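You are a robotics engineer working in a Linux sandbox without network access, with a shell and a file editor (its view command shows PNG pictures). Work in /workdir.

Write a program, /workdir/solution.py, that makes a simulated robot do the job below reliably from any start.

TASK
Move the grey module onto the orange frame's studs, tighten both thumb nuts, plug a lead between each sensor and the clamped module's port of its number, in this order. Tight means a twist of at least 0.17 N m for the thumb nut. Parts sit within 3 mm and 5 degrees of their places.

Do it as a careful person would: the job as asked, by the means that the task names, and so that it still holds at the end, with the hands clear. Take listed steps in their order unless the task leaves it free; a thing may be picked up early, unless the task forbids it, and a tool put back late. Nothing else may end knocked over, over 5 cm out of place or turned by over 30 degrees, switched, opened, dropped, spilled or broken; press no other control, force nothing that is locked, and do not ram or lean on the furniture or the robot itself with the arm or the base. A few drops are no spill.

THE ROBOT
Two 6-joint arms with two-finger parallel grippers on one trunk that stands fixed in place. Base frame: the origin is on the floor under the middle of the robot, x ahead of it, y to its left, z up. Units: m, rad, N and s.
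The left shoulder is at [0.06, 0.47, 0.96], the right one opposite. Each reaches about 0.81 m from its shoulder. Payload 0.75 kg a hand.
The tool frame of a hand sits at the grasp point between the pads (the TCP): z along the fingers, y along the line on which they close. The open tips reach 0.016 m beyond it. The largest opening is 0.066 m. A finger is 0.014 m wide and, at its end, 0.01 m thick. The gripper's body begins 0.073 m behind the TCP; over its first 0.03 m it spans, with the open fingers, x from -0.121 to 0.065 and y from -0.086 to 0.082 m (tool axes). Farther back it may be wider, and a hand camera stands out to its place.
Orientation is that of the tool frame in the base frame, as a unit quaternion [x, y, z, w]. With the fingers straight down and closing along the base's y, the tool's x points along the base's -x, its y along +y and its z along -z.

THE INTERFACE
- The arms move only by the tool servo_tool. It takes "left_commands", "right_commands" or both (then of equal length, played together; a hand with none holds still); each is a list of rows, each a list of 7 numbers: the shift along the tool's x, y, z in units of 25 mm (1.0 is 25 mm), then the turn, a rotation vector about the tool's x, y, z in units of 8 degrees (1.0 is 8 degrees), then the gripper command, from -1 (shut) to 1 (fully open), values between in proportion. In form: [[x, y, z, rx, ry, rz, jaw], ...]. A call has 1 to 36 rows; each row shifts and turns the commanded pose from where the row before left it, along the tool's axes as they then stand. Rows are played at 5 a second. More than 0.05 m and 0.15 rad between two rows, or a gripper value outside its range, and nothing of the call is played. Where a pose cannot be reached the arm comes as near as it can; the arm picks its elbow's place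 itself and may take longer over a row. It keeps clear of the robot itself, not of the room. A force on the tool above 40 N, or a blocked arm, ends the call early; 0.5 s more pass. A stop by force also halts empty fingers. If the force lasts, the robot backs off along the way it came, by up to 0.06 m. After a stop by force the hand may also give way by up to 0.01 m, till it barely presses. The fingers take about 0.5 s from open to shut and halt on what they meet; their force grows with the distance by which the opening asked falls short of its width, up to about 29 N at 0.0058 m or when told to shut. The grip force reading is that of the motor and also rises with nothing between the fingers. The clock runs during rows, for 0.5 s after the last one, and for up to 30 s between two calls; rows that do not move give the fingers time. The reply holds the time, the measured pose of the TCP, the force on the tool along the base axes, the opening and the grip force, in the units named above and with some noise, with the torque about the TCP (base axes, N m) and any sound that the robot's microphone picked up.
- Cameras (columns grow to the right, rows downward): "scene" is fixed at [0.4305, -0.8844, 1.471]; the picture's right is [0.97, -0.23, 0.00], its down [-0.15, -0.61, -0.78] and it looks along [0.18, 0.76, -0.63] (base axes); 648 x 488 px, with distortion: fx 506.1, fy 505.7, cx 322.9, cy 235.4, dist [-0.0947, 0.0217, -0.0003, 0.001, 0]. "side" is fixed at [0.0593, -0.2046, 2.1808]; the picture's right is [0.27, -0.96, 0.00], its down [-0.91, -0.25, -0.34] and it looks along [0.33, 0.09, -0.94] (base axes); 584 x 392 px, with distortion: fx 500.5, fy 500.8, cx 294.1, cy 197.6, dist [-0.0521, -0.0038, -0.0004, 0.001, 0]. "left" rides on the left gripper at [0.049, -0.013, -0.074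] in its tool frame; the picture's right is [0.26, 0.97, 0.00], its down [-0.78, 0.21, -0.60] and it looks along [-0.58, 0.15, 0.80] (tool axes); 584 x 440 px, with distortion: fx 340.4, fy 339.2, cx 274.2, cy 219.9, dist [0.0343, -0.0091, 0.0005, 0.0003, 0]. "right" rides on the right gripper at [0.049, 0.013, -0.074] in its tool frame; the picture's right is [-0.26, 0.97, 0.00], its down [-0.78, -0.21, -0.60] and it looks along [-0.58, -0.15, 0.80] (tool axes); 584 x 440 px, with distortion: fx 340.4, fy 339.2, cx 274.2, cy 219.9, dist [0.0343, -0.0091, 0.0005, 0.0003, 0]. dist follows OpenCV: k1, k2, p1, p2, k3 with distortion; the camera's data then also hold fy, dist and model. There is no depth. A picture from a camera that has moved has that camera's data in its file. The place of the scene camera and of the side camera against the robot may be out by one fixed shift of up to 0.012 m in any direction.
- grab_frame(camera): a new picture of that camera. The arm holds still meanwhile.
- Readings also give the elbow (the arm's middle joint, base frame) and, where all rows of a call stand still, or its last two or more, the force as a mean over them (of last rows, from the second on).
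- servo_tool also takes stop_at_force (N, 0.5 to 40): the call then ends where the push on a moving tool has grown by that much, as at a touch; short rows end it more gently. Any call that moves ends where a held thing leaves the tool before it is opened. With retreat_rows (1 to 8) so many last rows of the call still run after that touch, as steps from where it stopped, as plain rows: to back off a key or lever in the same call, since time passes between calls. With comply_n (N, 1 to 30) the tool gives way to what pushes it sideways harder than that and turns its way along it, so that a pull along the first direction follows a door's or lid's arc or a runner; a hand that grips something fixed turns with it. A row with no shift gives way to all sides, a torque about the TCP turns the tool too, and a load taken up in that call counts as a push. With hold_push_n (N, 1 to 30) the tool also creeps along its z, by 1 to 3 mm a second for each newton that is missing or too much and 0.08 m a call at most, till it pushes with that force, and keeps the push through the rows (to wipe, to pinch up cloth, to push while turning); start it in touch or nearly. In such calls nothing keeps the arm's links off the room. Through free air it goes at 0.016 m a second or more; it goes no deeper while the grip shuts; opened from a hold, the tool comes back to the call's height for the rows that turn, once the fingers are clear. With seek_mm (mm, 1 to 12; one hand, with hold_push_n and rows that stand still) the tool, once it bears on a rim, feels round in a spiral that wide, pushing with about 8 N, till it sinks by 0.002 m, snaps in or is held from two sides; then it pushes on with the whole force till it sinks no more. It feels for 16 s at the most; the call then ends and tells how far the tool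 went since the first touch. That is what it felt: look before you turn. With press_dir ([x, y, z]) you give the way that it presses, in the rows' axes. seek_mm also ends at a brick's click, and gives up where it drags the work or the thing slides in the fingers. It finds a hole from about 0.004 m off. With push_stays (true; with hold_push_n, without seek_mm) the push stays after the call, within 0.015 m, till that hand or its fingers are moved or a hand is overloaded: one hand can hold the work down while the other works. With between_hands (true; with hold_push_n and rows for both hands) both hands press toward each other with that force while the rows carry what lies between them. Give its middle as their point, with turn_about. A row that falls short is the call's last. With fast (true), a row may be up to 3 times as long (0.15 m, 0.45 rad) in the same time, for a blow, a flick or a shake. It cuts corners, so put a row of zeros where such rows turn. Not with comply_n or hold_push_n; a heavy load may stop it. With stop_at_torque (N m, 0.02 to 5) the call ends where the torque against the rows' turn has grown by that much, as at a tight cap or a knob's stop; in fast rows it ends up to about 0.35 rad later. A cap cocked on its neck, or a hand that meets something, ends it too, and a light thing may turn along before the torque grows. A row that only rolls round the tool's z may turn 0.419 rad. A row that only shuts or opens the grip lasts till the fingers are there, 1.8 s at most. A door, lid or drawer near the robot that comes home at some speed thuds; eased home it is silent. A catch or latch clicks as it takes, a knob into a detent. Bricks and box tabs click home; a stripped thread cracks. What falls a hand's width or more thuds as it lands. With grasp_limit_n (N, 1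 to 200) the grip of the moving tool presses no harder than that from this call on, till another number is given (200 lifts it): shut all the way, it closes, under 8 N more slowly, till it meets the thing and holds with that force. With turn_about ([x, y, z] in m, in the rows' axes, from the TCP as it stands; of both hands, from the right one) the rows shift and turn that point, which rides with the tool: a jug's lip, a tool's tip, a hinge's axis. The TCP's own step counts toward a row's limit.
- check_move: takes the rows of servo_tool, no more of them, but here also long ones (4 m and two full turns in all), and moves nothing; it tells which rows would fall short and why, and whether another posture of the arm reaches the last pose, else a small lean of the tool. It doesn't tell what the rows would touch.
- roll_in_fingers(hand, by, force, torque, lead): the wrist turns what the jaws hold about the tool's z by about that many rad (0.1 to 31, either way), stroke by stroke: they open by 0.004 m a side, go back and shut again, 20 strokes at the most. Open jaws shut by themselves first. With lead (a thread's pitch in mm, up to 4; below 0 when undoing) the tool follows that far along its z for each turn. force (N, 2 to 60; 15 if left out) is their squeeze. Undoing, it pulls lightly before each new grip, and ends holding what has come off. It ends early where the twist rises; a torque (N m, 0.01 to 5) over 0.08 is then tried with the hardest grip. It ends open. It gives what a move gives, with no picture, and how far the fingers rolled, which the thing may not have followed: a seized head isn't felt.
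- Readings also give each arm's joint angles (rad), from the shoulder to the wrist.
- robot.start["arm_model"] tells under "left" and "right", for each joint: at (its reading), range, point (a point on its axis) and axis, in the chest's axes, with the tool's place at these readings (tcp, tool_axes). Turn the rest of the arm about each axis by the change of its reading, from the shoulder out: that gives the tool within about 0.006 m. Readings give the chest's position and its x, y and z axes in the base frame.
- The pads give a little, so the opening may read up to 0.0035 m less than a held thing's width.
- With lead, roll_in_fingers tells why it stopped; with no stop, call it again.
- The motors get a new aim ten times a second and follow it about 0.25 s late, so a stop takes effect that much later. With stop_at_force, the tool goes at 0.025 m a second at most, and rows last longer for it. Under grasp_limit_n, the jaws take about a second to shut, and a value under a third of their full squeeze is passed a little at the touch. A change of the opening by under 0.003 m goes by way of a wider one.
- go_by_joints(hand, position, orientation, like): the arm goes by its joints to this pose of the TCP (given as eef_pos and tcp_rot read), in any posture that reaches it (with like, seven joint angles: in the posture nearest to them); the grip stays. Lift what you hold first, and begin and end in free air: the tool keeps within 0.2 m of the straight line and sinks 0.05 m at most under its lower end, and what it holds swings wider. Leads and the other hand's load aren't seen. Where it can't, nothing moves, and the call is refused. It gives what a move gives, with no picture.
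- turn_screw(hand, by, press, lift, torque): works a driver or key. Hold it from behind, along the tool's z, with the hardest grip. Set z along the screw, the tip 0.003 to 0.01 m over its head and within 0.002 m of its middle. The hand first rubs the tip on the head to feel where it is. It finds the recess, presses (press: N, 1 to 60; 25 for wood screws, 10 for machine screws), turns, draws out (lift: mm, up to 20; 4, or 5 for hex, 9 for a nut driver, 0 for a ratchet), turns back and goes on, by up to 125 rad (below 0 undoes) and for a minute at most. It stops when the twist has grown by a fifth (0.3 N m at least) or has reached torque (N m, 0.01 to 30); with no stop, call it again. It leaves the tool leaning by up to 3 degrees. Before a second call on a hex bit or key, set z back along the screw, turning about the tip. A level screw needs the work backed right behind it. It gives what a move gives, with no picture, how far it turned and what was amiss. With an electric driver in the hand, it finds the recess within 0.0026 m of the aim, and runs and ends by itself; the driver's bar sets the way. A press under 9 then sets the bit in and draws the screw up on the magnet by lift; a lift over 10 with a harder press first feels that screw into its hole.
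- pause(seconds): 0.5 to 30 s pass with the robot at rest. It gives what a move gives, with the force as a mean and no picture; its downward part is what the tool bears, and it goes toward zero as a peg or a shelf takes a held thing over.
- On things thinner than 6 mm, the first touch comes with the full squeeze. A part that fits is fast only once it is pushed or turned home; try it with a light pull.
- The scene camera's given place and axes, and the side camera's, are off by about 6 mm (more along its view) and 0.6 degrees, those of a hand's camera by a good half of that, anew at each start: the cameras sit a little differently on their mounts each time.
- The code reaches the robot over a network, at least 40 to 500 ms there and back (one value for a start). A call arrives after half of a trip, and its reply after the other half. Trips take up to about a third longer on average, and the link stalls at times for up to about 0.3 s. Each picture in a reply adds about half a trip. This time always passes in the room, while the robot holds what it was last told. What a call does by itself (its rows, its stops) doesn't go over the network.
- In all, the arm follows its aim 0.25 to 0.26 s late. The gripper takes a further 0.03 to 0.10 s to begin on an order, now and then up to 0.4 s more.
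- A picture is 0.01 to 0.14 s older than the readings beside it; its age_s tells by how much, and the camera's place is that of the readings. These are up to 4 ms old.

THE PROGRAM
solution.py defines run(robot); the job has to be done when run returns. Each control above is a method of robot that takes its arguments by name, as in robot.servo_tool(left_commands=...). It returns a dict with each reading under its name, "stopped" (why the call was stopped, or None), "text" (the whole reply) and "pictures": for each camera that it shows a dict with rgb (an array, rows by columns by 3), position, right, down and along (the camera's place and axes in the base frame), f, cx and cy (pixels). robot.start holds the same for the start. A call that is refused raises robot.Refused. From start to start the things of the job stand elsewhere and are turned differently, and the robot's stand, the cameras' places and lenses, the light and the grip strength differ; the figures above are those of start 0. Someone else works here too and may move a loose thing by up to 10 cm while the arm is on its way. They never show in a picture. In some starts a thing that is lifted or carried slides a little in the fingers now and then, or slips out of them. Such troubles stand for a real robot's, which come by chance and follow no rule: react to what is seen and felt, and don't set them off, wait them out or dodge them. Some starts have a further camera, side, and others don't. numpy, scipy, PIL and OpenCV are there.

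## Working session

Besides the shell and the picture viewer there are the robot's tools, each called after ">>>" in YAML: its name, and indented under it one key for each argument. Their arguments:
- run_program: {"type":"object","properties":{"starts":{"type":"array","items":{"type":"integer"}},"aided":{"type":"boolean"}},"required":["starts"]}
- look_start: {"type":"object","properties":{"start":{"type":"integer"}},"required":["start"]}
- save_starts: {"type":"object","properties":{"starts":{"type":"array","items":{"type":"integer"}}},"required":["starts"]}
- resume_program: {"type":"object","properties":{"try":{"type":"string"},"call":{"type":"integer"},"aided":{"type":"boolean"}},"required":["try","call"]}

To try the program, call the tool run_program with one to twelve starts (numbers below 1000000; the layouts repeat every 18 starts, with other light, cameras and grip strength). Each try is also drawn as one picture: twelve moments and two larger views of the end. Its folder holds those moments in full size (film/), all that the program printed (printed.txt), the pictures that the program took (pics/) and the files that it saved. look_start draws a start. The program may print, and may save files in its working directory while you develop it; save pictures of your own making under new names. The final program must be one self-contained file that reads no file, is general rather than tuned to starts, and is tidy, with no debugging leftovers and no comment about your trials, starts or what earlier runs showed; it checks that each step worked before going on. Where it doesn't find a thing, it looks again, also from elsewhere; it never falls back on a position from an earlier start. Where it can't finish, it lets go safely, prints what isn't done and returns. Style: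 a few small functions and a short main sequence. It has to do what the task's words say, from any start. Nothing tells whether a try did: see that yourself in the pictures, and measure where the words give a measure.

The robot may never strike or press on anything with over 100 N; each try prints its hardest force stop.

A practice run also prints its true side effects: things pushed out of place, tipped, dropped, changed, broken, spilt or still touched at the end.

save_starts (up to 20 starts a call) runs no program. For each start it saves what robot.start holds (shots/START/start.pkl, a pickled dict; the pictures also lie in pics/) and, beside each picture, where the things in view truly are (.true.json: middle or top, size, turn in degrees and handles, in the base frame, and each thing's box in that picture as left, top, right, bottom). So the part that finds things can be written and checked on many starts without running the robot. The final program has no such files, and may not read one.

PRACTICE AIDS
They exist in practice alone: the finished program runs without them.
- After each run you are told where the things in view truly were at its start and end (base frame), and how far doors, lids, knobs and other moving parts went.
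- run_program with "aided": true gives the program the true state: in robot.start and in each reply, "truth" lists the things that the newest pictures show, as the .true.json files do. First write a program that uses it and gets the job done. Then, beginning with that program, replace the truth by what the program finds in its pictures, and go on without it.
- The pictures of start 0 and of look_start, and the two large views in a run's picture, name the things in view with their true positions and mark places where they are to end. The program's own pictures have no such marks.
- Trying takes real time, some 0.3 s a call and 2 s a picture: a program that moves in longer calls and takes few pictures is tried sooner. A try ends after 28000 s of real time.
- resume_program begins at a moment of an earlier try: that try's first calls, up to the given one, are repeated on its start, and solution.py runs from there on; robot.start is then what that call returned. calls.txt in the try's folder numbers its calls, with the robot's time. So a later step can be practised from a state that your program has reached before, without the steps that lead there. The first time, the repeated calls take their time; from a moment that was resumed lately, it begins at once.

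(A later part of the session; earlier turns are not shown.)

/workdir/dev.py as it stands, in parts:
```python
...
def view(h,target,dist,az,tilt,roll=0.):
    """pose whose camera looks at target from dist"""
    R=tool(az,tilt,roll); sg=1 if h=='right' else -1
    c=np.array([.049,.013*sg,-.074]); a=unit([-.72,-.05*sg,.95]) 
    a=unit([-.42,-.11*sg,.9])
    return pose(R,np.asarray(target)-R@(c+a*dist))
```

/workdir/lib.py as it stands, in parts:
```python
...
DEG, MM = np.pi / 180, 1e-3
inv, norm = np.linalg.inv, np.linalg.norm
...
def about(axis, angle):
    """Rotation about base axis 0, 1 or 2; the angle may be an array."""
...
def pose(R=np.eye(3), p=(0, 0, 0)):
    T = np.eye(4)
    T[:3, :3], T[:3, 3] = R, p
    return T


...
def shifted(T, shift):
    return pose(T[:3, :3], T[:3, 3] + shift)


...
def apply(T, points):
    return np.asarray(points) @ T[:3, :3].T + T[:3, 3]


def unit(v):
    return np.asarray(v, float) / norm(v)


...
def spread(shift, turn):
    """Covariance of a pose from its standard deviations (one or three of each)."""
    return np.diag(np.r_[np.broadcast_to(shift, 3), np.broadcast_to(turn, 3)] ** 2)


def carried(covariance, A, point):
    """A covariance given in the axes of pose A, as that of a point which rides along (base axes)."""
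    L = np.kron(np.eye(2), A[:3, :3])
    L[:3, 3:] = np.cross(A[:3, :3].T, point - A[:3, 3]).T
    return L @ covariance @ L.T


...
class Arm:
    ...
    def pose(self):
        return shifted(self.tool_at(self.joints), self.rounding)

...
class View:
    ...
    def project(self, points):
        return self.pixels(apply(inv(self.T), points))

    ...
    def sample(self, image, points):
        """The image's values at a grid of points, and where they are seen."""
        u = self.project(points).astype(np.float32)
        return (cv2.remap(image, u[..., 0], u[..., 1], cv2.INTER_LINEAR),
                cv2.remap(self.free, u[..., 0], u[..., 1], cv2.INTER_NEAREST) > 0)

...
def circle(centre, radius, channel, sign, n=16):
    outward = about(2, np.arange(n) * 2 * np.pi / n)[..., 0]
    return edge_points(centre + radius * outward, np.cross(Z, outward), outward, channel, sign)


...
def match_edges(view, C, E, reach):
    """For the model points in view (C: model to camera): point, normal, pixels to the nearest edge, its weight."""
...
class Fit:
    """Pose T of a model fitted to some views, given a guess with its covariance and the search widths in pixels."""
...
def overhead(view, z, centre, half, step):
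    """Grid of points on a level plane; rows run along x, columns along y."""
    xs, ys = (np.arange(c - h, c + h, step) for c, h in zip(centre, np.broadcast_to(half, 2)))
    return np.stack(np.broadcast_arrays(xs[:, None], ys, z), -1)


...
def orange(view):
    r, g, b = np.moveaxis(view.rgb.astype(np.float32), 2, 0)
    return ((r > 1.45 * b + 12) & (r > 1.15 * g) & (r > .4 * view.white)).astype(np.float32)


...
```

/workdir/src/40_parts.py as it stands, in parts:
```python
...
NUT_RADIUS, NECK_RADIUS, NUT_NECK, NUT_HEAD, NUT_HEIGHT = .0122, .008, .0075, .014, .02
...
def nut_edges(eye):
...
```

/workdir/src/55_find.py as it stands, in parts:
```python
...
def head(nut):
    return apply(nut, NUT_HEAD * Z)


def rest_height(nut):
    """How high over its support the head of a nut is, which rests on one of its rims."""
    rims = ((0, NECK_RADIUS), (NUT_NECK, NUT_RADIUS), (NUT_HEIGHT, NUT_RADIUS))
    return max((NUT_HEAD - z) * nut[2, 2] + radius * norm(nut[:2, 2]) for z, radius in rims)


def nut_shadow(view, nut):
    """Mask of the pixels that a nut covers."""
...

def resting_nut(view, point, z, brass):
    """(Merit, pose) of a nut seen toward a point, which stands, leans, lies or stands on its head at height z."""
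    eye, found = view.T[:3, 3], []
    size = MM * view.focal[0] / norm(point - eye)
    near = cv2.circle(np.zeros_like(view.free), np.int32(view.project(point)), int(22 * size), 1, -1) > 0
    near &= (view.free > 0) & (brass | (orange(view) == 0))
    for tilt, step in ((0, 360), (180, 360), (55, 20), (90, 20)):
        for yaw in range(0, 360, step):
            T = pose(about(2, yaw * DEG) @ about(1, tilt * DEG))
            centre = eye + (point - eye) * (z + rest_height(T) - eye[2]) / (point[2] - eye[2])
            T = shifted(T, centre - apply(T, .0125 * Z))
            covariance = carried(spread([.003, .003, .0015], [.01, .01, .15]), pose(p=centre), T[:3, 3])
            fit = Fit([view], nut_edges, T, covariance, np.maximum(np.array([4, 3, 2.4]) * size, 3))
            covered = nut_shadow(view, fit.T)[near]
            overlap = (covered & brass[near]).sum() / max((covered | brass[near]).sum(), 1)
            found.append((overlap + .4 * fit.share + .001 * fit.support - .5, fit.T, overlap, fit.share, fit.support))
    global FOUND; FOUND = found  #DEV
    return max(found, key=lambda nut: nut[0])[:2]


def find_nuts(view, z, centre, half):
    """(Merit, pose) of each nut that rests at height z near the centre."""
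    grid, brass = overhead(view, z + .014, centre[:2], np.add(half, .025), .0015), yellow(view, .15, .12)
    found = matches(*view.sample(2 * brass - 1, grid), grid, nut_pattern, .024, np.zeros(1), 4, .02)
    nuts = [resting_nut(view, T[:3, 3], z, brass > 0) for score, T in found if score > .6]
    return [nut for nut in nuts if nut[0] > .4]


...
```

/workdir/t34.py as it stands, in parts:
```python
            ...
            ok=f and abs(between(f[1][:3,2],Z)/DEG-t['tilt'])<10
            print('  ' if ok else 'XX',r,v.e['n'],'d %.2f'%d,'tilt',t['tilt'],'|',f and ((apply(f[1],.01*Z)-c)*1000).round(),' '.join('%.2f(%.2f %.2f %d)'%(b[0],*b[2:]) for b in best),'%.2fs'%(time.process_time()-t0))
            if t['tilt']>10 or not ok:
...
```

View /workdir/v/a.png

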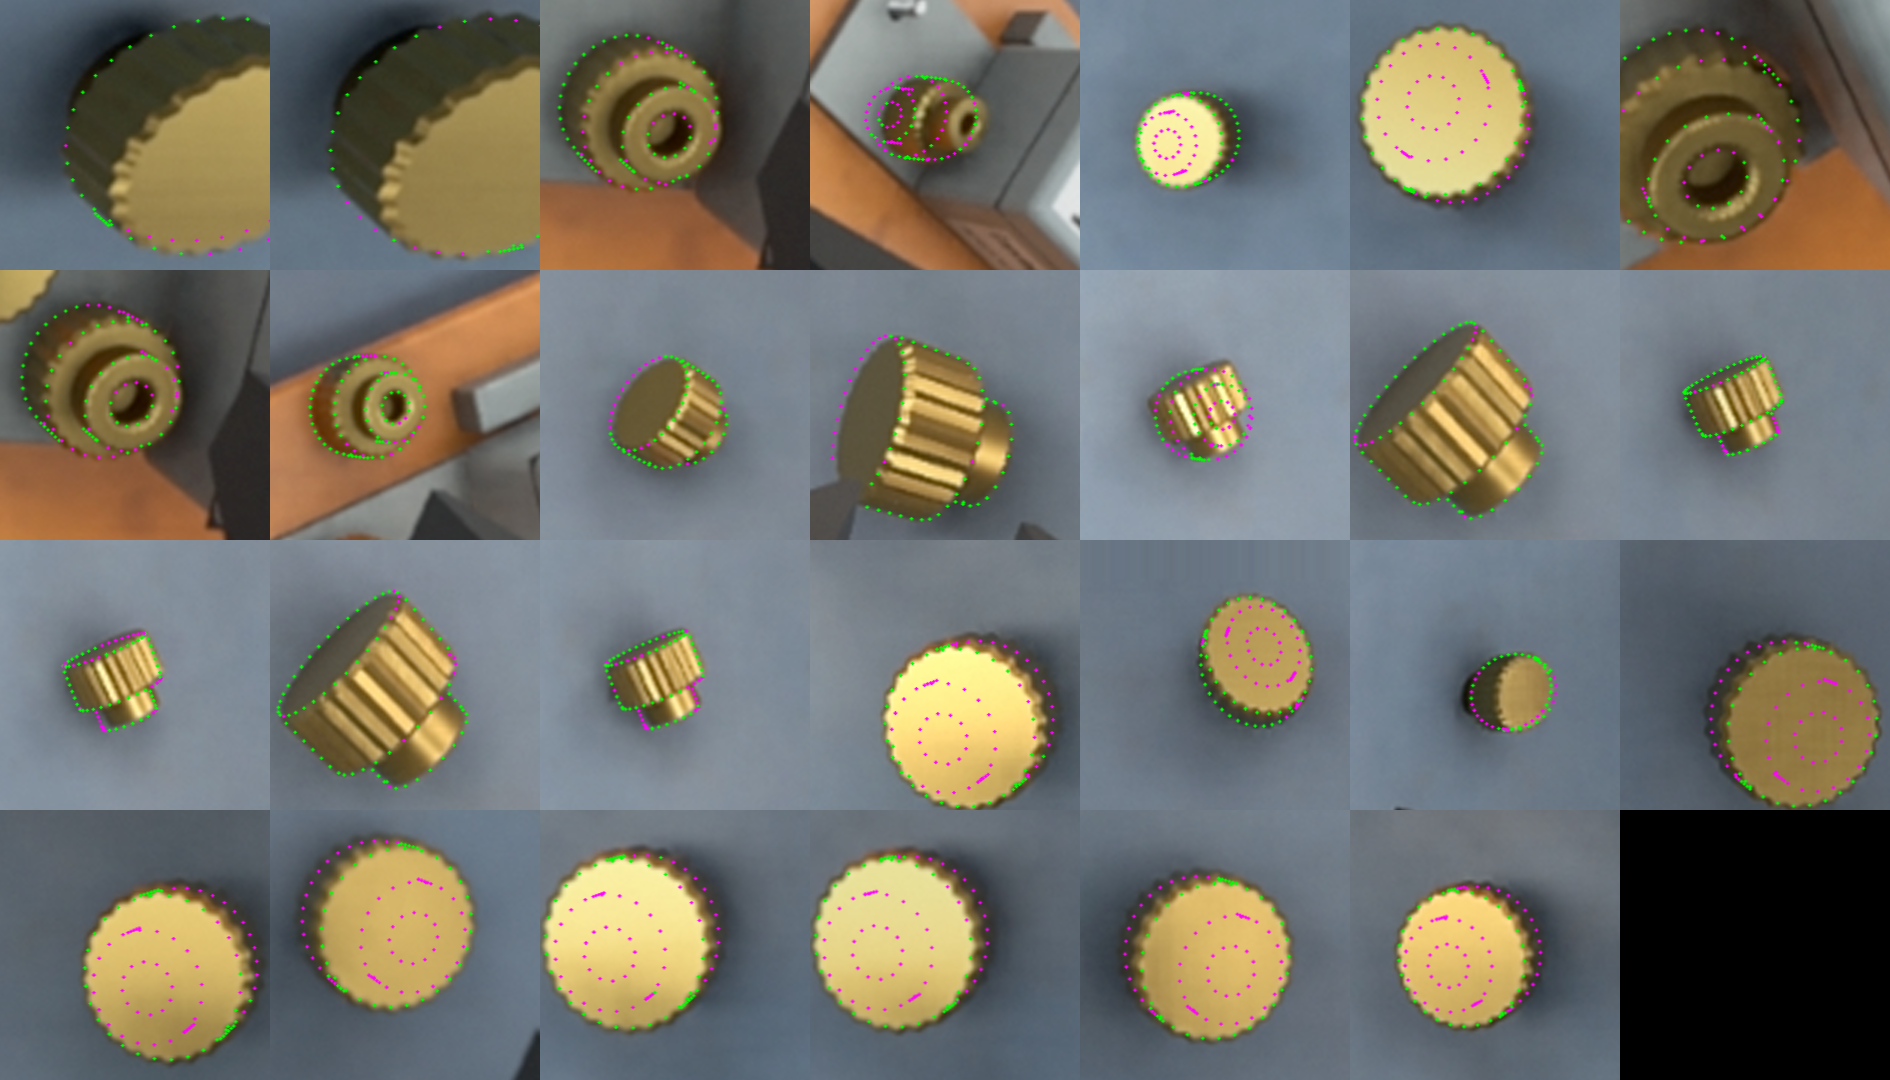

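```bash
cd /workdir && cat > /tmp/p1.py <<'EOF'
s=open('src/55_find.py').read()
a=s.index('def resting_nut'); b=s.index('def find_nuts')
s=s[:a]+'''def nut_merit(view, nut, brass, near):
    """How well a nut explains the brass in a region: it covers it, its edges show, and its face is plain."""
    eye, covered = view.T[:3, 3], nut_shadow(view, nut)[near]
    overlap = (covered & brass[near]).sum() / max((covered | brass[near]).sum(), 1)
    size = MM * view.focal[0] / norm(head(nut) - eye)
    shown = match_edges(view, inv(view.T) @ nut, nut_edges(apply(inv(nut), eye)), max(1.3 * size, 1.5))[3]
    face = view.sample(view.channels[..., 0], apply(nut, overhead(view, NUT_HEIGHT, (0, 0), .007, .001)))[0]
    rough = np.hypot(*np.gradient(face / (face.mean() + .1))).mean() * max(unit(eye - head(nut)) @ nut[:3, 2], 0)
    global PARTS; PARTS = overlap, shown.mean(), rough  #DEV
    return overlap + .5 * shown.sum() / max(len(shown), 30) - 2 * rough - .5


def resting_nut(view, point, z, brass):
    """(Merit, pose) of a nut seen toward a point, which stands, leans, lies or stands on its head at height z."""
    eye, found = view.T[:3, 3], []
    size = MM * view.focal[0] / norm(point - eye)
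    near = cv2.circle(np.zeros_like(view.free), np.int32(view.project(point)), int(22 * size), 1, -1) > 0
    near &= (view.free > 0) & (brass | (orange(view) == 0))
    for tilt, step in ((0, 360), (180, 360), (55, 20), (90, 20)):
        for yaw in range(0, 360, step):
            T = pose(about(2, yaw * DEG) @ about(1, tilt * DEG))
            centre = eye + (point - eye) * (z + rest_height(T) - eye[2]) / (point[2] - eye[2])
            T = shifted(T, centre - apply(T, .0125 * Z))
            covariance = carried(spread([.003, .003, .0015], [.01, .01, .15]), pose(p=centre), T[:3, 3])
            T = Fit([view], nut_edges, T, covariance, np.maximum(np.array([5, 3.5, 2.4]) * size, 3)).T
            found.append((nut_merit(view, T, brass, near) + .04 * (tilt == 0), T))
            found[-1] += PARTS  #DEV
    global FOUND; FOUND = found  #DEV
    return max(found, key=lambda nut: nut[0])[:2]


'''+s[b:]
open('src/55_find.py','w').write(s)
s=open('t34.py').read()
s=s.replace("%.2f(%.2f %.2f %d)","%.2f(%.2f %.2f %.3f)")
open('t34.py','w').write(s)
EOF
PYTHONPATH=/workdir python3 /tmp/p1.py; python3 t34.py | cut -c1-160
```

```text
   026_start11 81 d 0.30 tilt 0 | [1. 5. 0.] 0.86(0.83 1.00 0.004) 0.72(0.89 0.66 0.000) 0.66(0.79 0.75 0.004) 0.75(0.83 0.83 0.000) 1.02s
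   026_start11 83 d 0.16 tilt 0 | [1. 5. 0.] 0.84(0.82 0.99 0.008) 0.73(0.91 0.64 0.000) 0.64(0.79 0.75 0.010) 0.66(0.84 0.64 0.000) 1.04s
   026_start11 87 d 0.15 tilt 0 | [-1.  5.  1.] 0.89(0.88 0.99 0.013) 0.66(0.90 0.52 0.000) 0.74(0.91 0.99 0.079) 0.63(0.86 0.54 0.000) 1.08s
   026_start11 91 d 0.14 tilt 0 | [-1.  5.  1.] 0.87(0.86 0.97 0.009) 0.66(0.89 0.56 0.000) 0.75(0.90 1.00 0.076) 0.69(0.85 0.67 0.000) 1.08s
   026_start11 118 d 0.17 tilt 180 | [ 1.  4. -5.] 0.50(0.92 0.97 0.222) 0.90(0.91 0.97 0.000) 0.65(0.81 0.79 0.028) 0.80(0.89 0.82 0.000) 1.10s
XX 026_start11 121 d 0.36 tilt 180 | [-3. 14. -1.] 0.29(0.56 0.55 0.043) 0.17(0.49 0.37 0.000) 0.52(0.72 0.62 0.002) 0.35(0.57 0.56 0.000) 2.08s
   026_start11 123 d 0.28 tilt 0 | [-0.  6.  0.] 0.88(0.88 0.94 0.003) 0.77(0.94 0.65 0.000) 0.67(0.85 0.71 0.012) 0.70(0.85 0.69 0.000) 1.12s
   026_start11 125 d 0.16 tilt 0 | [-0.  6.  1.] 0.78(0.88 0.77 0.011) 0.72(0.96 0.53 0.000) 0.64(0.84 0.61 0.004) 0.67(0.85 0.65 0.000) 1.11s
   026_start11 139 d 0.14 tilt 180 | [ 0.  7. -5.] 0.40(0.87 0.93 0.239) 0.89(0.91 0.96 0.000) 0.71(0.82 0.86 0.017) 0.74(0.86 0.76 0.000) 1.09s
   026_start11 165 d 0.17 tilt 180 | [ 2.  3. -5.] 0.81(0.85 1.00 0.042) 0.59(0.82 0.54 0.000) 0.72(0.86 0.80 0.018) 0.68(0.81 0.75 0.000) 2.04s
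   026_start11 239 d 0.26 tilt 180 | [ 3.  9. -0.] 0.55(0.96 0.93 0.207) 0.97(0.97 0.99 0.000) 0.79(0.93 0.79 0.018) 0.87(0.96 0.81 0.000) 1.10s
   032_start13 82 d 0.37 tilt 0 | [-6.  2.  1.] 0.93(0.90 0.99 0.002) 0.75(0.92 0.65 0.000) 0.78(0.92 0.99 0.071) 0.74(0.91 0.67 0.000) 0.89s
   032_start13 84 d 0.16 tilt 0 | [-5.  1.  2.] 0.80(0.88 0.89 0.028) 0.79(0.95 0.67 0.000) 0.69(0.86 0.68 0.004) 0.76(0.88 0.75 0.000) 1.03s
   032_start13 267 d 0.30 tilt 0 | [-6.  1.  2.] 0.91(0.89 0.98 0.008) 0.75(0.93 0.64 0.000) 0.69(0.83 0.77 0.015) 0.71(0.87 0.67 0.000) 1.07s
   032_start13 269 d 0.17 tilt 0 | [-7.  1.  1.] 0.93(0.90 1.00 0.005) 0.78(0.95 0.66 0.000) 0.70(0.89 0.81 0.043) 0.75(0.88 0.73 0.000) 1.15s
   032_start13 297 d 0.30 tilt 55 | [-4. -1.  2.] 0.54(0.88 0.88 0.165) 0.73(0.90 0.66 0.000) 0.88(0.90 0.98 0.005) 0.76(0.88 0.75 0.000) 1.08s
   032_start13 299 d 0.16 tilt 55 | [-5.  1.  2.] 0.21(0.90 0.83 0.320) 0.62(0.77 0.69 0.000) 0.92(0.93 0.99 0.003) 0.77(0.86 0.81 0.000) 1.05s
   032_start13 314 d 0.29 tilt 90 | [-5.  0.  1.] 0.25(0.75 0.73 0.203) 0.72(0.80 0.86 0.000) 0.68(0.82 0.81 0.024) 0.88(0.89 0.99 0.003) 1.08s
   032_start13 316 d 0.16 tilt 90 | [-6.  1.  0.] 0.25(0.83 0.77 0.253) 0.77(0.85 0.85 0.000) 0.53(0.78 0.78 0.072) 0.91(0.93 0.98 0.004) 1.10s
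   032_start13 328 d 0.30 tilt 90 | [-5.  2.  1.] 0.28(0.77 0.71 0.191) 0.75(0.81 0.88 0.000) 0.73(0.84 0.85 0.019) 0.88(0.90 0.99 0.003) 1.06s
   032_start13 346 d 0.29 tilt 90 | [-6.  1.  1.] 0.31(0.77 0.73 0.181) 0.75(0.81 0.87 0.000) 0.70(0.83 0.84 0.021) 0.84(0.86 0.98 0.003) 0.92s
   032_start13 348 d 0.16 tilt 90 | [-5.  1.  0.] 0.19(0.83 0.79 0.288) 0.79(0.85 0.86 0.000) 0.60(0.85 0.77 0.069) 0.92(0.93 0.99 0.004) 0.95s
   032_start13 360 d 0.30 tilt 90 | [-5.  1.  1.] 0.32(0.76 0.69 0.163) 0.75(0.81 0.88 0.000) 0.71(0.83 0.84 0.019) 0.88(0.89 0.98 0.002) 1.04s
   032_start0 105 d 0.30 tilt 0 | [-4. -6.  1.] 0.89(0.87 0.98 0.009) 0.75(0.92 0.66 0.000) 0.70(0.84 0.72 0.002) 0.78(0.86 0.86 0.000) 0.95s
   032_start0 107 d 0.17 tilt 0 | [-4. -5.  1.] 0.94(0.92 1.00 0.011) 0.74(0.93 0.61 0.000) 0.68(0.84 0.70 0.004) 0.72(0.86 0.72 0.000) 1.05s
   032_start0 319 d 0.31 tilt 0 | [-4. -7.  2.] 0.89(0.89 0.95 0.007) 0.75(0.93 0.65 0.000) 0.69(0.88 0.81 0.048) 0.74(0.87 0.73 0.000) 1.03s
   032_start0 321 d 0.16 tilt 0 | [-2. -5.  1.] 0.91(0.90 0.98 0.011) 0.73(0.93 0.60 0.000) 0.69(0.87 0.65 0.005) 0.71(0.85 0.71 0.000) 1.08s
   032_start0 326 d 0.30 tilt 0 | [-1. -7.  2.] 0.91(0.89 0.98 0.007) 0.72(0.92 0.60 0.000) 0.70(0.84 0.74 0.004) 0.72(0.84 0.76 0.000) 0.98s
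   032_start0 350 d 0.29 tilt 0 | [-6. -6.  1.] 0.93(0.90 0.98 0.003) 0.74(0.91 0.66 0.000) 0.72(0.84 0.77 0.005) 0.78(0.90 0.77 0.000) 0.98s
   032_start0 352 d 0.16 tilt 0 | [-7. -4.  1.] 0.87(0.91 0.92 0.021) 0.78(0.95 0.65 0.000) 0.68(0.85 0.70 0.007) 0.73(0.88 0.69 0.000) 1.05s
   026_start2 92 d 0.31 tilt 0 | [-0. -9.  0.] 0.92(0.90 1.00 0.010) 0.76(0.93 0.67 0.000) 0.71(0.91 0.85 0.063) 0.79(0.91 0.77 0.000) 0.93s
   026_start2 95 d 0.28 tilt 0 | [-1. -9.  1.] 0.83(0.87 0.87 0.007) 0.74(0.92 0.63 0.000) 0.67(0.84 0.67 0.003) 0.74(0.87 0.74 0.000) 0.94s
   026_start2 100 d 0.38 tilt 0 | [ 6. -8.  0.] 0.89(0.87 1.00 0.012) 0.74(0.88 0.70 0.000) 0.74(0.83 0.82 0.000) 0.72(0.85 0.75 0.000) 0.89s
   026_start2 102 d 0.16 tilt 0 | [ 2. -8.  0.] 0.88(0.87 1.00 0.013) 0.76(0.93 0.64 0.000) 0.67(0.82 0.75 0.013) 0.73(0.86 0.73 0.000) 0.90s
   026_start2 213 d 0.20 tilt 0 | [ -1. -10.   0.] 0.91(0.90 1.00 0.013) 0.76(0.94 0.64 0.000) 0.73(0.87 0.75 0.008) 0.81(0.88 0.86 0.000) 1.03s
   026_start2 235 d 0.29 tilt 0 | [-2. -6.  0.] 0.91(0.92 0.92 0.003) 0.73(0.92 0.63 0.000) 0.70(0.90 0.79 0.048) 0.80(0.91 0.78 0.000) 1.01s
XX 026_start2 237 d 0.16 tilt 0 | [-5. -3. -2.] 0.71(0.89 0.68 0.029) 0.77(0.95 0.62 0.000) 0.68(0.86 0.71 0.014) 0.73(0.90 0.66 0.000) 0.96s
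   026_start3 113 d 0.36 tilt 0 | [ 2.  6. -0.] 0.92(0.89 0.99 0.002) 0.72(0.90 0.65 0.000) 0.76(0.92 0.96 0.069) 0.72(0.89 0.66 0.000) 1.07s
   026_start3 113 d 0.38 tilt 0 | [ 3.  6. -0.] 0.90(0.87 0.99 0.002) 0.71(0.87 0.67 0.000) 0.73(0.89 0.96 0.069) 0.70(0.87 0.67 0.000) 1.08s
   026_start3 115 d 0.16 tilt 0 | [1. 6. 0.] 0.86(0.89 1.00 0.036) 0.77(0.94 0.67 0.000) 0.69(0.84 0.76 0.014) 0.75(0.87 0.76 0.000) 1.12s
   026_start3 115 d 0.19 tilt 0 | [2. 7. 0.] 0.92(0.89 0.99 0.007) 0.73(0.90 0.65 0.000) 0.67(0.89 0.85 0.075) 0.73(0.88 0.70 0.000) 1.14s
   026_start3 296 d 0.29 tilt 0 | [1. 6. 0.] 0.91(0.88 1.00 0.005) 0.74(0.91 0.66 0.000) 0.68(0.83 0.70 0.001) 0.77(0.87 0.80 0.000) 1.00s
   026_start3 298 d 0.16 tilt 0 | [1. 6. 0.] 0.82(0.87 0.85 0.011) 0.76(0.94 0.64 0.000) 0.67(0.85 0.64 0.003) 0.72(0.88 0.67 0.000) 1.05s
   026_start3 324 d 0.29 tilt 0 | [2. 6. 0.] 0.92(0.90 0.97 0.003) 0.75(0.92 0.66 0.000) 0.71(0.84 0.76 0.004) 0.79(0.90 0.77 0.000) 0.93s
   026_start3 326 d 0.15 tilt 0 | [1. 5. 0.] 0.79(0.90 0.81 0.026) 0.75(0.95 0.60 0.000) 0.66(0.87 0.61 0.008) 0.70(0.89 0.62 0.000) 0.97s
   026_start3 349 d 0.16 tilt 0 | [1. 5. 0.] 0.83(0.90 0.85 0.019) 0.77(0.96 0.63 0.000) 0.67(0.87 0.62 0.006) 0.70(0.89 0.63 0.000) 0.98s
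   026_start3 408 d 0.16 tilt 0 | [3. 5. 0.] 0.86(0.89 0.91 0.011) 0.73(0.93 0.60 0.000) 0.66(0.82 0.69 0.002) 0.69(0.86 0.66 0.000) 0.91s
   032_start8 112 d 0.21 tilt 0 | [-2.  3.  0.] 0.95(0.92 1.00 0.005) 0.74(0.91 0.65 0.000) 0.70(0.92 0.85 0.076) 0.76(0.90 0.72 0.000) 0.80s
   032_start8 112 d 0.17 tilt 0 | [-2.  3.  0.] 0.88(0.90 1.00 0.032) 0.78(0.95 0.66 0.000) 0.72(0.87 0.86 0.041) 0.77(0.87 0.79 0.000) 0.90s
   032_start8 268 d 0.30 tilt 0 | [-1.  2.  1.] 0.90(0.86 1.00 0.004) 0.74(0.91 0.67 0.000) 0.70(0.84 0.72 0.001) 0.72(0.86 0.73 0.000) 1.10s
   032_start8 270 d 0.16 tilt 0 | [-2.  3.  1.] 0.80(0.89 0.82 0.018) 0.76(0.94 0.63 0.000) 0.69(0.86 0.66 0.003) 0.71(0.86 0.69 0.000) 0.92s
   032_start8 294 d 0.29 tilt 0 | [-1.  2.  1.] 0.94(0.90 1.00 0.003) 0.75(0.92 0.67 0.000) 0.71(0.85 0.75 0.007) 0.72(0.87 0.70 0.000) 1.04s
   032_start8 296 d 0.19 tilt 0 | [-1.  2.  1.] 0.87(0.89 0.96 0.016) 0.78(0.96 0.64 0.000) 0.71(0.86 0.75 0.012) 0.74(0.90 0.68 0.000) 0.91s
```

```bash
cd /workdir && wc -l src/*.py && cat src/10_math.py src/20_arm.py
```

```text
   104 src/10_math.py
   255 src/20_arm.py
   172 src/30_see.py
   128 src/40_parts.py
   165 src/50_sight.py
   187 src/55_find.py
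    79 src/60_job.py
    65 src/61_fit_in.py
   165 src/62_module.py
   227 src/64_nuts.py
   185 src/66_leads.py
   233 src/67_pass.py
   165 src/68_plug.py
    30 src/90_main.py
  2160 total
"""Mounts the module on the frame, tightens both thumb nuts and plugs in the four sensor leads."""
import itertools

import cv2
import numpy as np
from scipy.spatial.transform import Rotation

# ---------------------------------------------------------------- poses (4 x 4 matrices; m, rad)

X, Y, Z = np.eye(3)
DEG, MM = np.pi / 180, 1e-3
inv, norm = np.linalg.inv, np.linalg.norm


class Trouble(Exception):
    """A step did not work; the text says which."""


def rot(vector):
    return Rotation.from_rotvec(vector).as_matrix()


def rotvec(R):
    return Rotation.from_matrix(R).as_rotvec()


def about(axis, angle):
    """Rotation about base axis 0, 1 or 2; the angle may be an array."""
    R = np.zeros(np.shape(angle) + (3, 3))
    i, j = (axis + 1) % 3, (axis + 2) % 3
    R[..., axis, axis] = 1
    R[..., i, i] = R[..., j, j] = np.cos(angle)
    R[..., j, i] = np.sin(angle)
    R[..., i, j] = -R[..., j, i]
    return R


def pose(R=np.eye(3), p=(0, 0, 0)):
    T = np.eye(4)
    T[:3, :3], T[:3, 3] = R, p
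    return T


def flat(x, y, z, yaw=0.):
    return pose(about(2, yaw), (x, y, z))


def shifted(T, shift):
    return pose(T[:3, :3], T[:3, 3] + shift)


def nudged(T, step):
    """T shifted by step[:3] and turned by step[3:] about its own origin."""
    return pose(rot(step[3:]) @ T[:3, :3], T[:3, 3] + step[:3])


def gap(A, B):
    """The step that takes B to A."""
    return np.r_[A[:3, 3] - B[:3, 3], rotvec(A[:3, :3] @ B[:3, :3].T)]


def apply(T, points):
    return np.asarray(points) @ T[:3, :3].T + T[:3, 3]


def unit(v):
    return np.asarray(v, float) / norm(v)


def wrap(angle):
    return (angle + np.pi) % (2 * np.pi) - np.pi


def heading(v):
    return np.arctan2(v[1], v[0])


def between(a, b):
    return np.arccos(np.clip(unit(a) @ unit(b), -1, 1))


def axes_along(z, toward=X):
    """Axes with this z, and x as near as it can be to `toward`."""
    z = unit(z)
    y = np.cross(z, toward)
    y = unit(y if norm(y) > 1e-6 else np.cross(z, Y))
    return np.c_[np.cross(y, z), y, z]


def leaning(azimuth, tilt, roll=0.):
    """Tool axes with the fingers `tilt` off straight down toward `azimuth`; roll 0 has the camera below."""
    return about(2, azimuth) @ about(1, np.pi - tilt) @ about(2, roll)


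def spread(shift, turn):
    """Covariance of a pose from its standard deviations (one or three of each)."""
    return np.diag(np.r_[np.broadcast_to(shift, 3), np.broadcast_to(turn, 3)] ** 2)


def carried(covariance, A, point):
    """A covariance given in the axes of pose A, as that of a point which rides along (base axes)."""
    L = np.kron(np.eye(2), A[:3, :3])
    L[:3, 3:] = np.cross(A[:3, :3].T, point - A[:3, 3]).T
    return L @ covariance @ L.T


# ---------------------------------------------------------------- the arms

SIDE = {'left': 1, 'right': -1}
UPPER_ARM, FOREARM, HAND, CROOK = np.hypot(.3, .06), .3, .1997, np.arctan2(.06, .3)
# The wrist is kept bent one way and the elbow off straight, where rows can be followed.
LOWEST = np.array([-2.9, -1.7, .47, -2.95, .24, -2.95])
HIGHEST = np.array([2.9, 1.215, 2.8, 2.95, 2.12, 2.95])
STIFFNESS = np.array([80., 240, 220, 55, 70, 25])
WIDEST = .066


def chain(shoulder, q):
    """Elbow, wrist, TCP and tool axes; q may hold many postures."""
    q = np.asarray(q)
    base = about(2, q[..., 0])
    elbow = shoulder + (base @ about(1, q[..., 1] + CROOK))[..., 2] * UPPER_ARM
    R = base @ about(1, q[..., 1] + q[..., 2])
    wrist = elbow + R[..., 2] * FOREARM
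    R = R @ about(2, q[..., 3]) @ about(1, q[..., 4]) @ about(2, q[..., 5])
    return elbow, wrist, wrist + R[..., 2] * HAND, R


def solve_joints(shoulder, T):
    """Joint angles for a tool pose, as near as the arm's length allows."""
    w = T[:3, 3] - T[:3, 2] * HAND - shoulder
    bend = np.arccos(np.clip((w @ w - UPPER_ARM ** 2 - FOREARM ** 2) / (2 * UPPER_ARM * FOREARM), -1, 1))
    lift = np.arctan2(norm(w[:2]), w[2]) - np.arctan2(FOREARM * np.sin(bend), UPPER_ARM + FOREARM * np.cos(bend))
    M = (about(2, heading(w)) @ about(1, lift + bend)).T @ T[:3, :3]
    return np.array([heading(w), lift - CROOK, bend + CROOK, np.arctan2(M[1, 2], M[0, 2]),
                     np.arccos(np.clip(M[2, 2], -1, 1)), np.arctan2(M[2, 1], -M[2, 0])])


def hand_balls(side, opening):
    """Balls (x, y, z, radius; tool axes) that cover the fingers, the gripper and its cameras."""
    balls = []
    for s in (1, -1):
        for x, y, z, r in ((2, 4, 10, 6), (1, 6, 0, 8), (5, 8, -13, 9), (-5, 8, -13, 9), (7, 12, -30, 12),
                           (-10, 12, -30, 12), (5, 18, -52, 20), (-10, 18, -52, 20)):
            balls.append((x, s * (opening / 2 / MM + y), z, r))
    balls += [(x, y, -93, 20) for x in (-12, 12) for y in (-66, -33, 0, 33, 66)]
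    balls += [(47, y - 13 * side, z, 18) for y in (-12, 12) for z in (-91, -112)]
    balls += [(x, y, z, 24) for x, z in ((-50, -110), (-75, -100), (-97, -97), (-97, -125)) for y in (-10, 10)]
    balls += [(0, 0, z, 45) for z in (-130, -165, -200)]
    return np.array(balls) * MM


class Arm:
    """One arm. Its poses are true ones: the readings corrected by the joints' measured offsets."""

    def __init__(self, robot, hand, room):
        self.robot, self.hand, self.room, self.side = robot, hand, room, SIDE[hand]
        self.shoulder = np.array(robot.start['chest position']) + [.06, .47 * self.side, 0]
        self.offsets, self.strain, self.lens, self.snaps = np.zeros(6), np.zeros(6), None, 0
        self.opening, self.other = WIDEST, None
        self.note(robot.start)
        self.carry()
        room.put(('post', hand), pose(p=self.shoulder), (-.095, -.095, -.2), (.095, .095, .02))
        self.aim = self.reading - self.friction(self.reading)[0]

    def note(self, reply):
        mirror = np.array([-self.side, 1, 1, -self.side, 1, -self.side])
        self.reading = np.delete(reply[self.hand + '_joint angles'], 2) * mirror
        self.rounding = reply[self.hand + '_eef_pos'] - self.tool_at(self.reading)[:3, 3]
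        self.width = reply[self.hand + '_gripper_width']
        self.force = np.array(reply[self.hand + '_force'])

    def tool_at(self, q):
        return pose(*chain(self.shoulder, q)[:1:-1])

    def joints_for(self, T):
        return solve_joints(self.shoulder, T)

    @property
    def joints(self):
        return self.reading + self.offsets

    @property
    def pose(self):
        return shifted(self.tool_at(self.joints), self.rounding)

    def slack(self, q):
        """How far a posture is from the joints' limits; the elbow needs more room than the others."""
        return np.minimum((q - self.offsets - LOWEST) * [1, 1, .5, 1, 1, 1], HIGHEST - q + self.offsets).min(-1)

    def jacobian(self, q, point):
        """How a point of the tool shifts, and the tool turns, with each joint."""
        at = pose(p=point)
        return np.array([gap(self.tool_at(q + 1e-5 * e) @ at, self.tool_at(q) @ at) for e in np.eye(6)]).T / 1e-5

    def friction(self, q):
        """How far each joint sags under its aim, and half the band in which it sticks."""
        reach = norm((self.tool_at(q)[:3, 3] - self.shoulder)[:2])
        return (np.array([0, 2.71 * reach - .23, .46, 0, .2, 0]) * DEG,
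                np.array([.22, .36 + .7 * reach, .5, .15, .14, .3]) * DEG)

    # -- keeping clear

    def balls(self, q, opening=None):
        """Centres and radii of the balls that cover the arm in these postures: as it is, or empty with this opening."""
        elbow, wrist, tcp, R = chain(self.shoulder, np.atleast_2d(q))
        hand = np.vstack([hand_balls(self.side, self.width), self.load]) if opening is None else hand_balls(self.side, opening)
        links = [elbow + (wrist - elbow) * t for t in np.linspace(0, .85, 6)]
        centres = np.concatenate([tcp[:, None] + hand[:, :3] @ R.swapaxes(1, 2), np.stack(links, 1)], 1)
        return centres, np.r_[hand[:, 3], [.045] * len(links)]

    def clearance(self, q, opening=None, alone=False):
        """Least distance to the things in the room and to the other arm, for each posture."""
        centres, radii = self.balls(q, opening)
        free = (self.room.distance(centres) - radii).min(1)
        if alone:
            return free
        others, sizes = self.other.balls(self.other.joints)
        apart = norm(centres[:, :, None] - others[0], axis=-1) - radii[:, None] - sizes
        return np.minimum(free, apart.min((1, 2)))

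    def route(self, goal, margin=.025):
        """Postures that lead to the goal with room to spare, over a stop between if need be."""
        start, rng = self.joints, np.random.default_rng(0)
        ends = np.minimum(self.clearance([start, goal]) - 2 * MM, margin)

        def passable(a, b):
            qs = np.linspace(a, b, 3 + int(np.abs(b - a).max() / .05))
            away = [norm(self.balls(qs)[0] - self.balls(end)[0], axis=2).max(1) for end in (start, goal)]
            needed = np.minimum(margin, np.minimum(ends[0] + .15 * away[0], ends[1] + .15 * away[1]))
            return (self.clearance(qs) >= needed - 1e-6).all()

        def raised(q, lift, back):
            T = self.tool_at(q)
            return self.joints_for(shifted(T, lift * Z + back * unit((self.shoulder - T[:3, 3]) * [1, 1, 0])))

        options = [[]] + [[raised(start, h, b), raised(goal, h, b)] for h in (.04, .09, .16) for b in (0, .06)]
        options += [[raised(start, *rng.uniform(0, .2, 2)),
                     raised(start + rng.uniform(size=6) * (goal - start), *rng.uniform([.05, 0], [.3, .25])),
                     raised(goal, *rng.uniform(0, .2, 2))] for _ in range(60)]
        for stops in options:
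            stops = [start, *(np.clip(q, LOWEST + self.offsets, HIGHEST + self.offsets) for q in stops), goal]
            if all(passable(a, b) for a, b in zip(stops, stops[1:])):
                return stops[1:]
        raise Trouble('the %s arm finds no free way' % self.hand)

    # -- moving

    def call(self, name, **arguments):
        reply = getattr(self.robot, name)(**arguments)
        self.note(reply)
        self.other.note(reply)
        self.snaps += 'snap' in reply['text']
        return reply

    def rows_to(self, aims):
        """Rows that take the commanded pose through these aims (joint angles as read)."""
        rows, jaw = [], float(np.clip(2 * self.opening / WIDEST - 1, -1, 1))
        for aim in aims:
            step = gap(self.tool_at(aim), self.tool_at(self.aim))
            for q in np.linspace(self.aim, aim, 2 + int(max(norm(step[:3]) / .045, norm(step[3:]) / .135)))[1:]:
                D = inv(self.tool_at(self.aim)) @ self.tool_at(q)
                rows.append(np.r_[D[:3, 3] / .025, rotvec(D[:3, :3]) / (8 * DEG), jaw].round(5).tolist())
                self.aim = q
        return rows

    def play(self, aims, **options):
        rows = self.rows_to(aims)
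        for first in range(0, len(rows), 36):
            reply = self.call('servo_tool', **{self.hand + '_commands': rows[first:first + 36]}, **options)
            reply['short'] = bool(reply['stopped']) or 'out of reach' in reply['text']
            if reply['short']:
                self.aim, self.strain = self.reading - self.friction(self.reading)[0], np.zeros(6)
                break
        for arm in (self, self.other):
            if arm.width < arm.held - min(.004, arm.held / 2):
                arm.carry()
                raise Trouble('a part slipped out of the %s hand' % arm.hand)
        return reply

    def follow(self, stops, pace=1., push=None, **options):
        """Runs through these postures, with each moving joint aimed past its friction.

        With push (a point of the tool, force and torque) the soft joints are strained so that it bears on so."""
        path = [self.joints]
        for q in stops:
            step, swing = gap(self.tool_at(q), self.tool_at(path[-1])), np.abs(q - path[-1])
            rows = max(norm(step[:3]) / .03, swing[:3].sum() / .08, swing[3:].sum() / .12) / pace
            path += list(np.linspace(path[-1], q, 2 + int(rows))[1:])
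        lead, aims = self.aim - self.strain - self.reading + self.friction(self.reading)[0], []
        for before, q in zip(path, path[1:]):
            sag, band = self.friction(q)
            lead = np.clip(lead * (q != before) + 12 * (q - before), -band, band)
            self.strain = self.jacobian(q, push[0]).T @ np.r_[push[1], push[2]] / STIFFNESS if push else np.zeros(6)
            aims.append(q - self.offsets - sag + lead + self.strain)
        reply = self.play(aims, **options)
        if not push and not reply['short']:
            trust = 1 if len(path) > 3 else .6
            self.aim = self.aim + trust * (self.reading - self.friction(self.reading)[0] + lead - self.aim)
        return reply

    def grip(self, opening, **options):
        if opening:
            self.carry()
        self.opening = opening
        return self.play([self.aim], **options)

    def carry(self, balls=np.zeros((0, 4)), grip=np.eye(4)):
        """Notes what the hand holds, as balls in the part's axes; `grip` is the tool's pose in those axes."""
        self.load, self.held = np.c_[apply(inv(grip), balls[:, :3]), balls[:, 3]], self.width * (len(balls) > 0)
        self.hold, self.taken_at = grip, self.pose

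    def insist(self, stops, what, **options):
        reply = self.follow(stops, **options)
        if reply['short']:
            raise Trouble('the %s arm was held up on its way %s' % (self.hand, what))

    def move(self, T, pace=1.):
        """Goes to a pose round whatever is in the way."""
        goal = self.joints_for(T)
        if self.follow(self.route(goal), pace)['short']:
            self.insist(self.route(goal), 'to a pose', pace=pace / 2)

    def straight(self, T, start=None):
        """Postures along the straight line to a pose."""
        start = self.pose if start is None else start
        step = gap(T, start)
        count = 1 + int(max(norm(step[:3]) / .015, norm(step[3:]) / .06))
        return np.array([self.joints_for(nudged(start, step * k / count)) for k in range(1, count + 1)])

    def slide(self, T, pace=.5, **options):
        """Goes straight to a pose."""
        stops = self.straight(T)
        if np.abs(np.diff(np.vstack([self.joints, stops]), axis=0)).max() > .7:
            raise Trouble('the %s wrist cannot follow a straight line' % self.hand)
        return self.follow(stops, pace, **options)

    def settle(self, T, point=(0, 0, 0), within=1.2 * MM, tries=6):
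        """Works a point of the tool onto its place; each joint that is near enough is left alone."""
        for _ in range(tries):
            now = self.pose
            miss, askew = apply(T, point) - apply(now, point), norm(gap(T, now)[3:]) > .8 * DEG
            if norm(miss) < within and not askew:
                break
            step = self.joints_for(T if askew else shifted(now, miss)) - self.joints_for(now)
            if not askew:
                J = self.jacobian(self.joints, point)[:3, :3]
                step[:3], step[3:] = np.linalg.solve(J.T @ J + 1e-3 * np.eye(3), J.T @ miss), 0
                step[:3] *= norm(J, axis=0) * np.abs(step[:3]) > within / 2
            self.follow([self.joints + step])
        if norm(apply(T, point) - apply(self.pose, point)) > within * 1.5: say('UNSETTLED', self.hand, (apply(T, point) - apply(self.pose, point)) * 1000, within, tries)  #DEV
        return norm(apply(T, point) - apply(self.pose, point))

    def press(self, T, point, force, torque=(0, 0, 0), pace=.25, **options):
        """Aims at a pose in contact; each joint that is near enough is left alone."""
        stops = self.straight(T)
        idle = (norm(self.jacobian(self.joints, point)[:3], axis=0) + .1) * np.abs(stops - self.joints).max(0) < .5 * MM
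        stops[:, idle] = self.joints[idle]
        return self.follow(stops, pace, (point, force, torque), **options)
```

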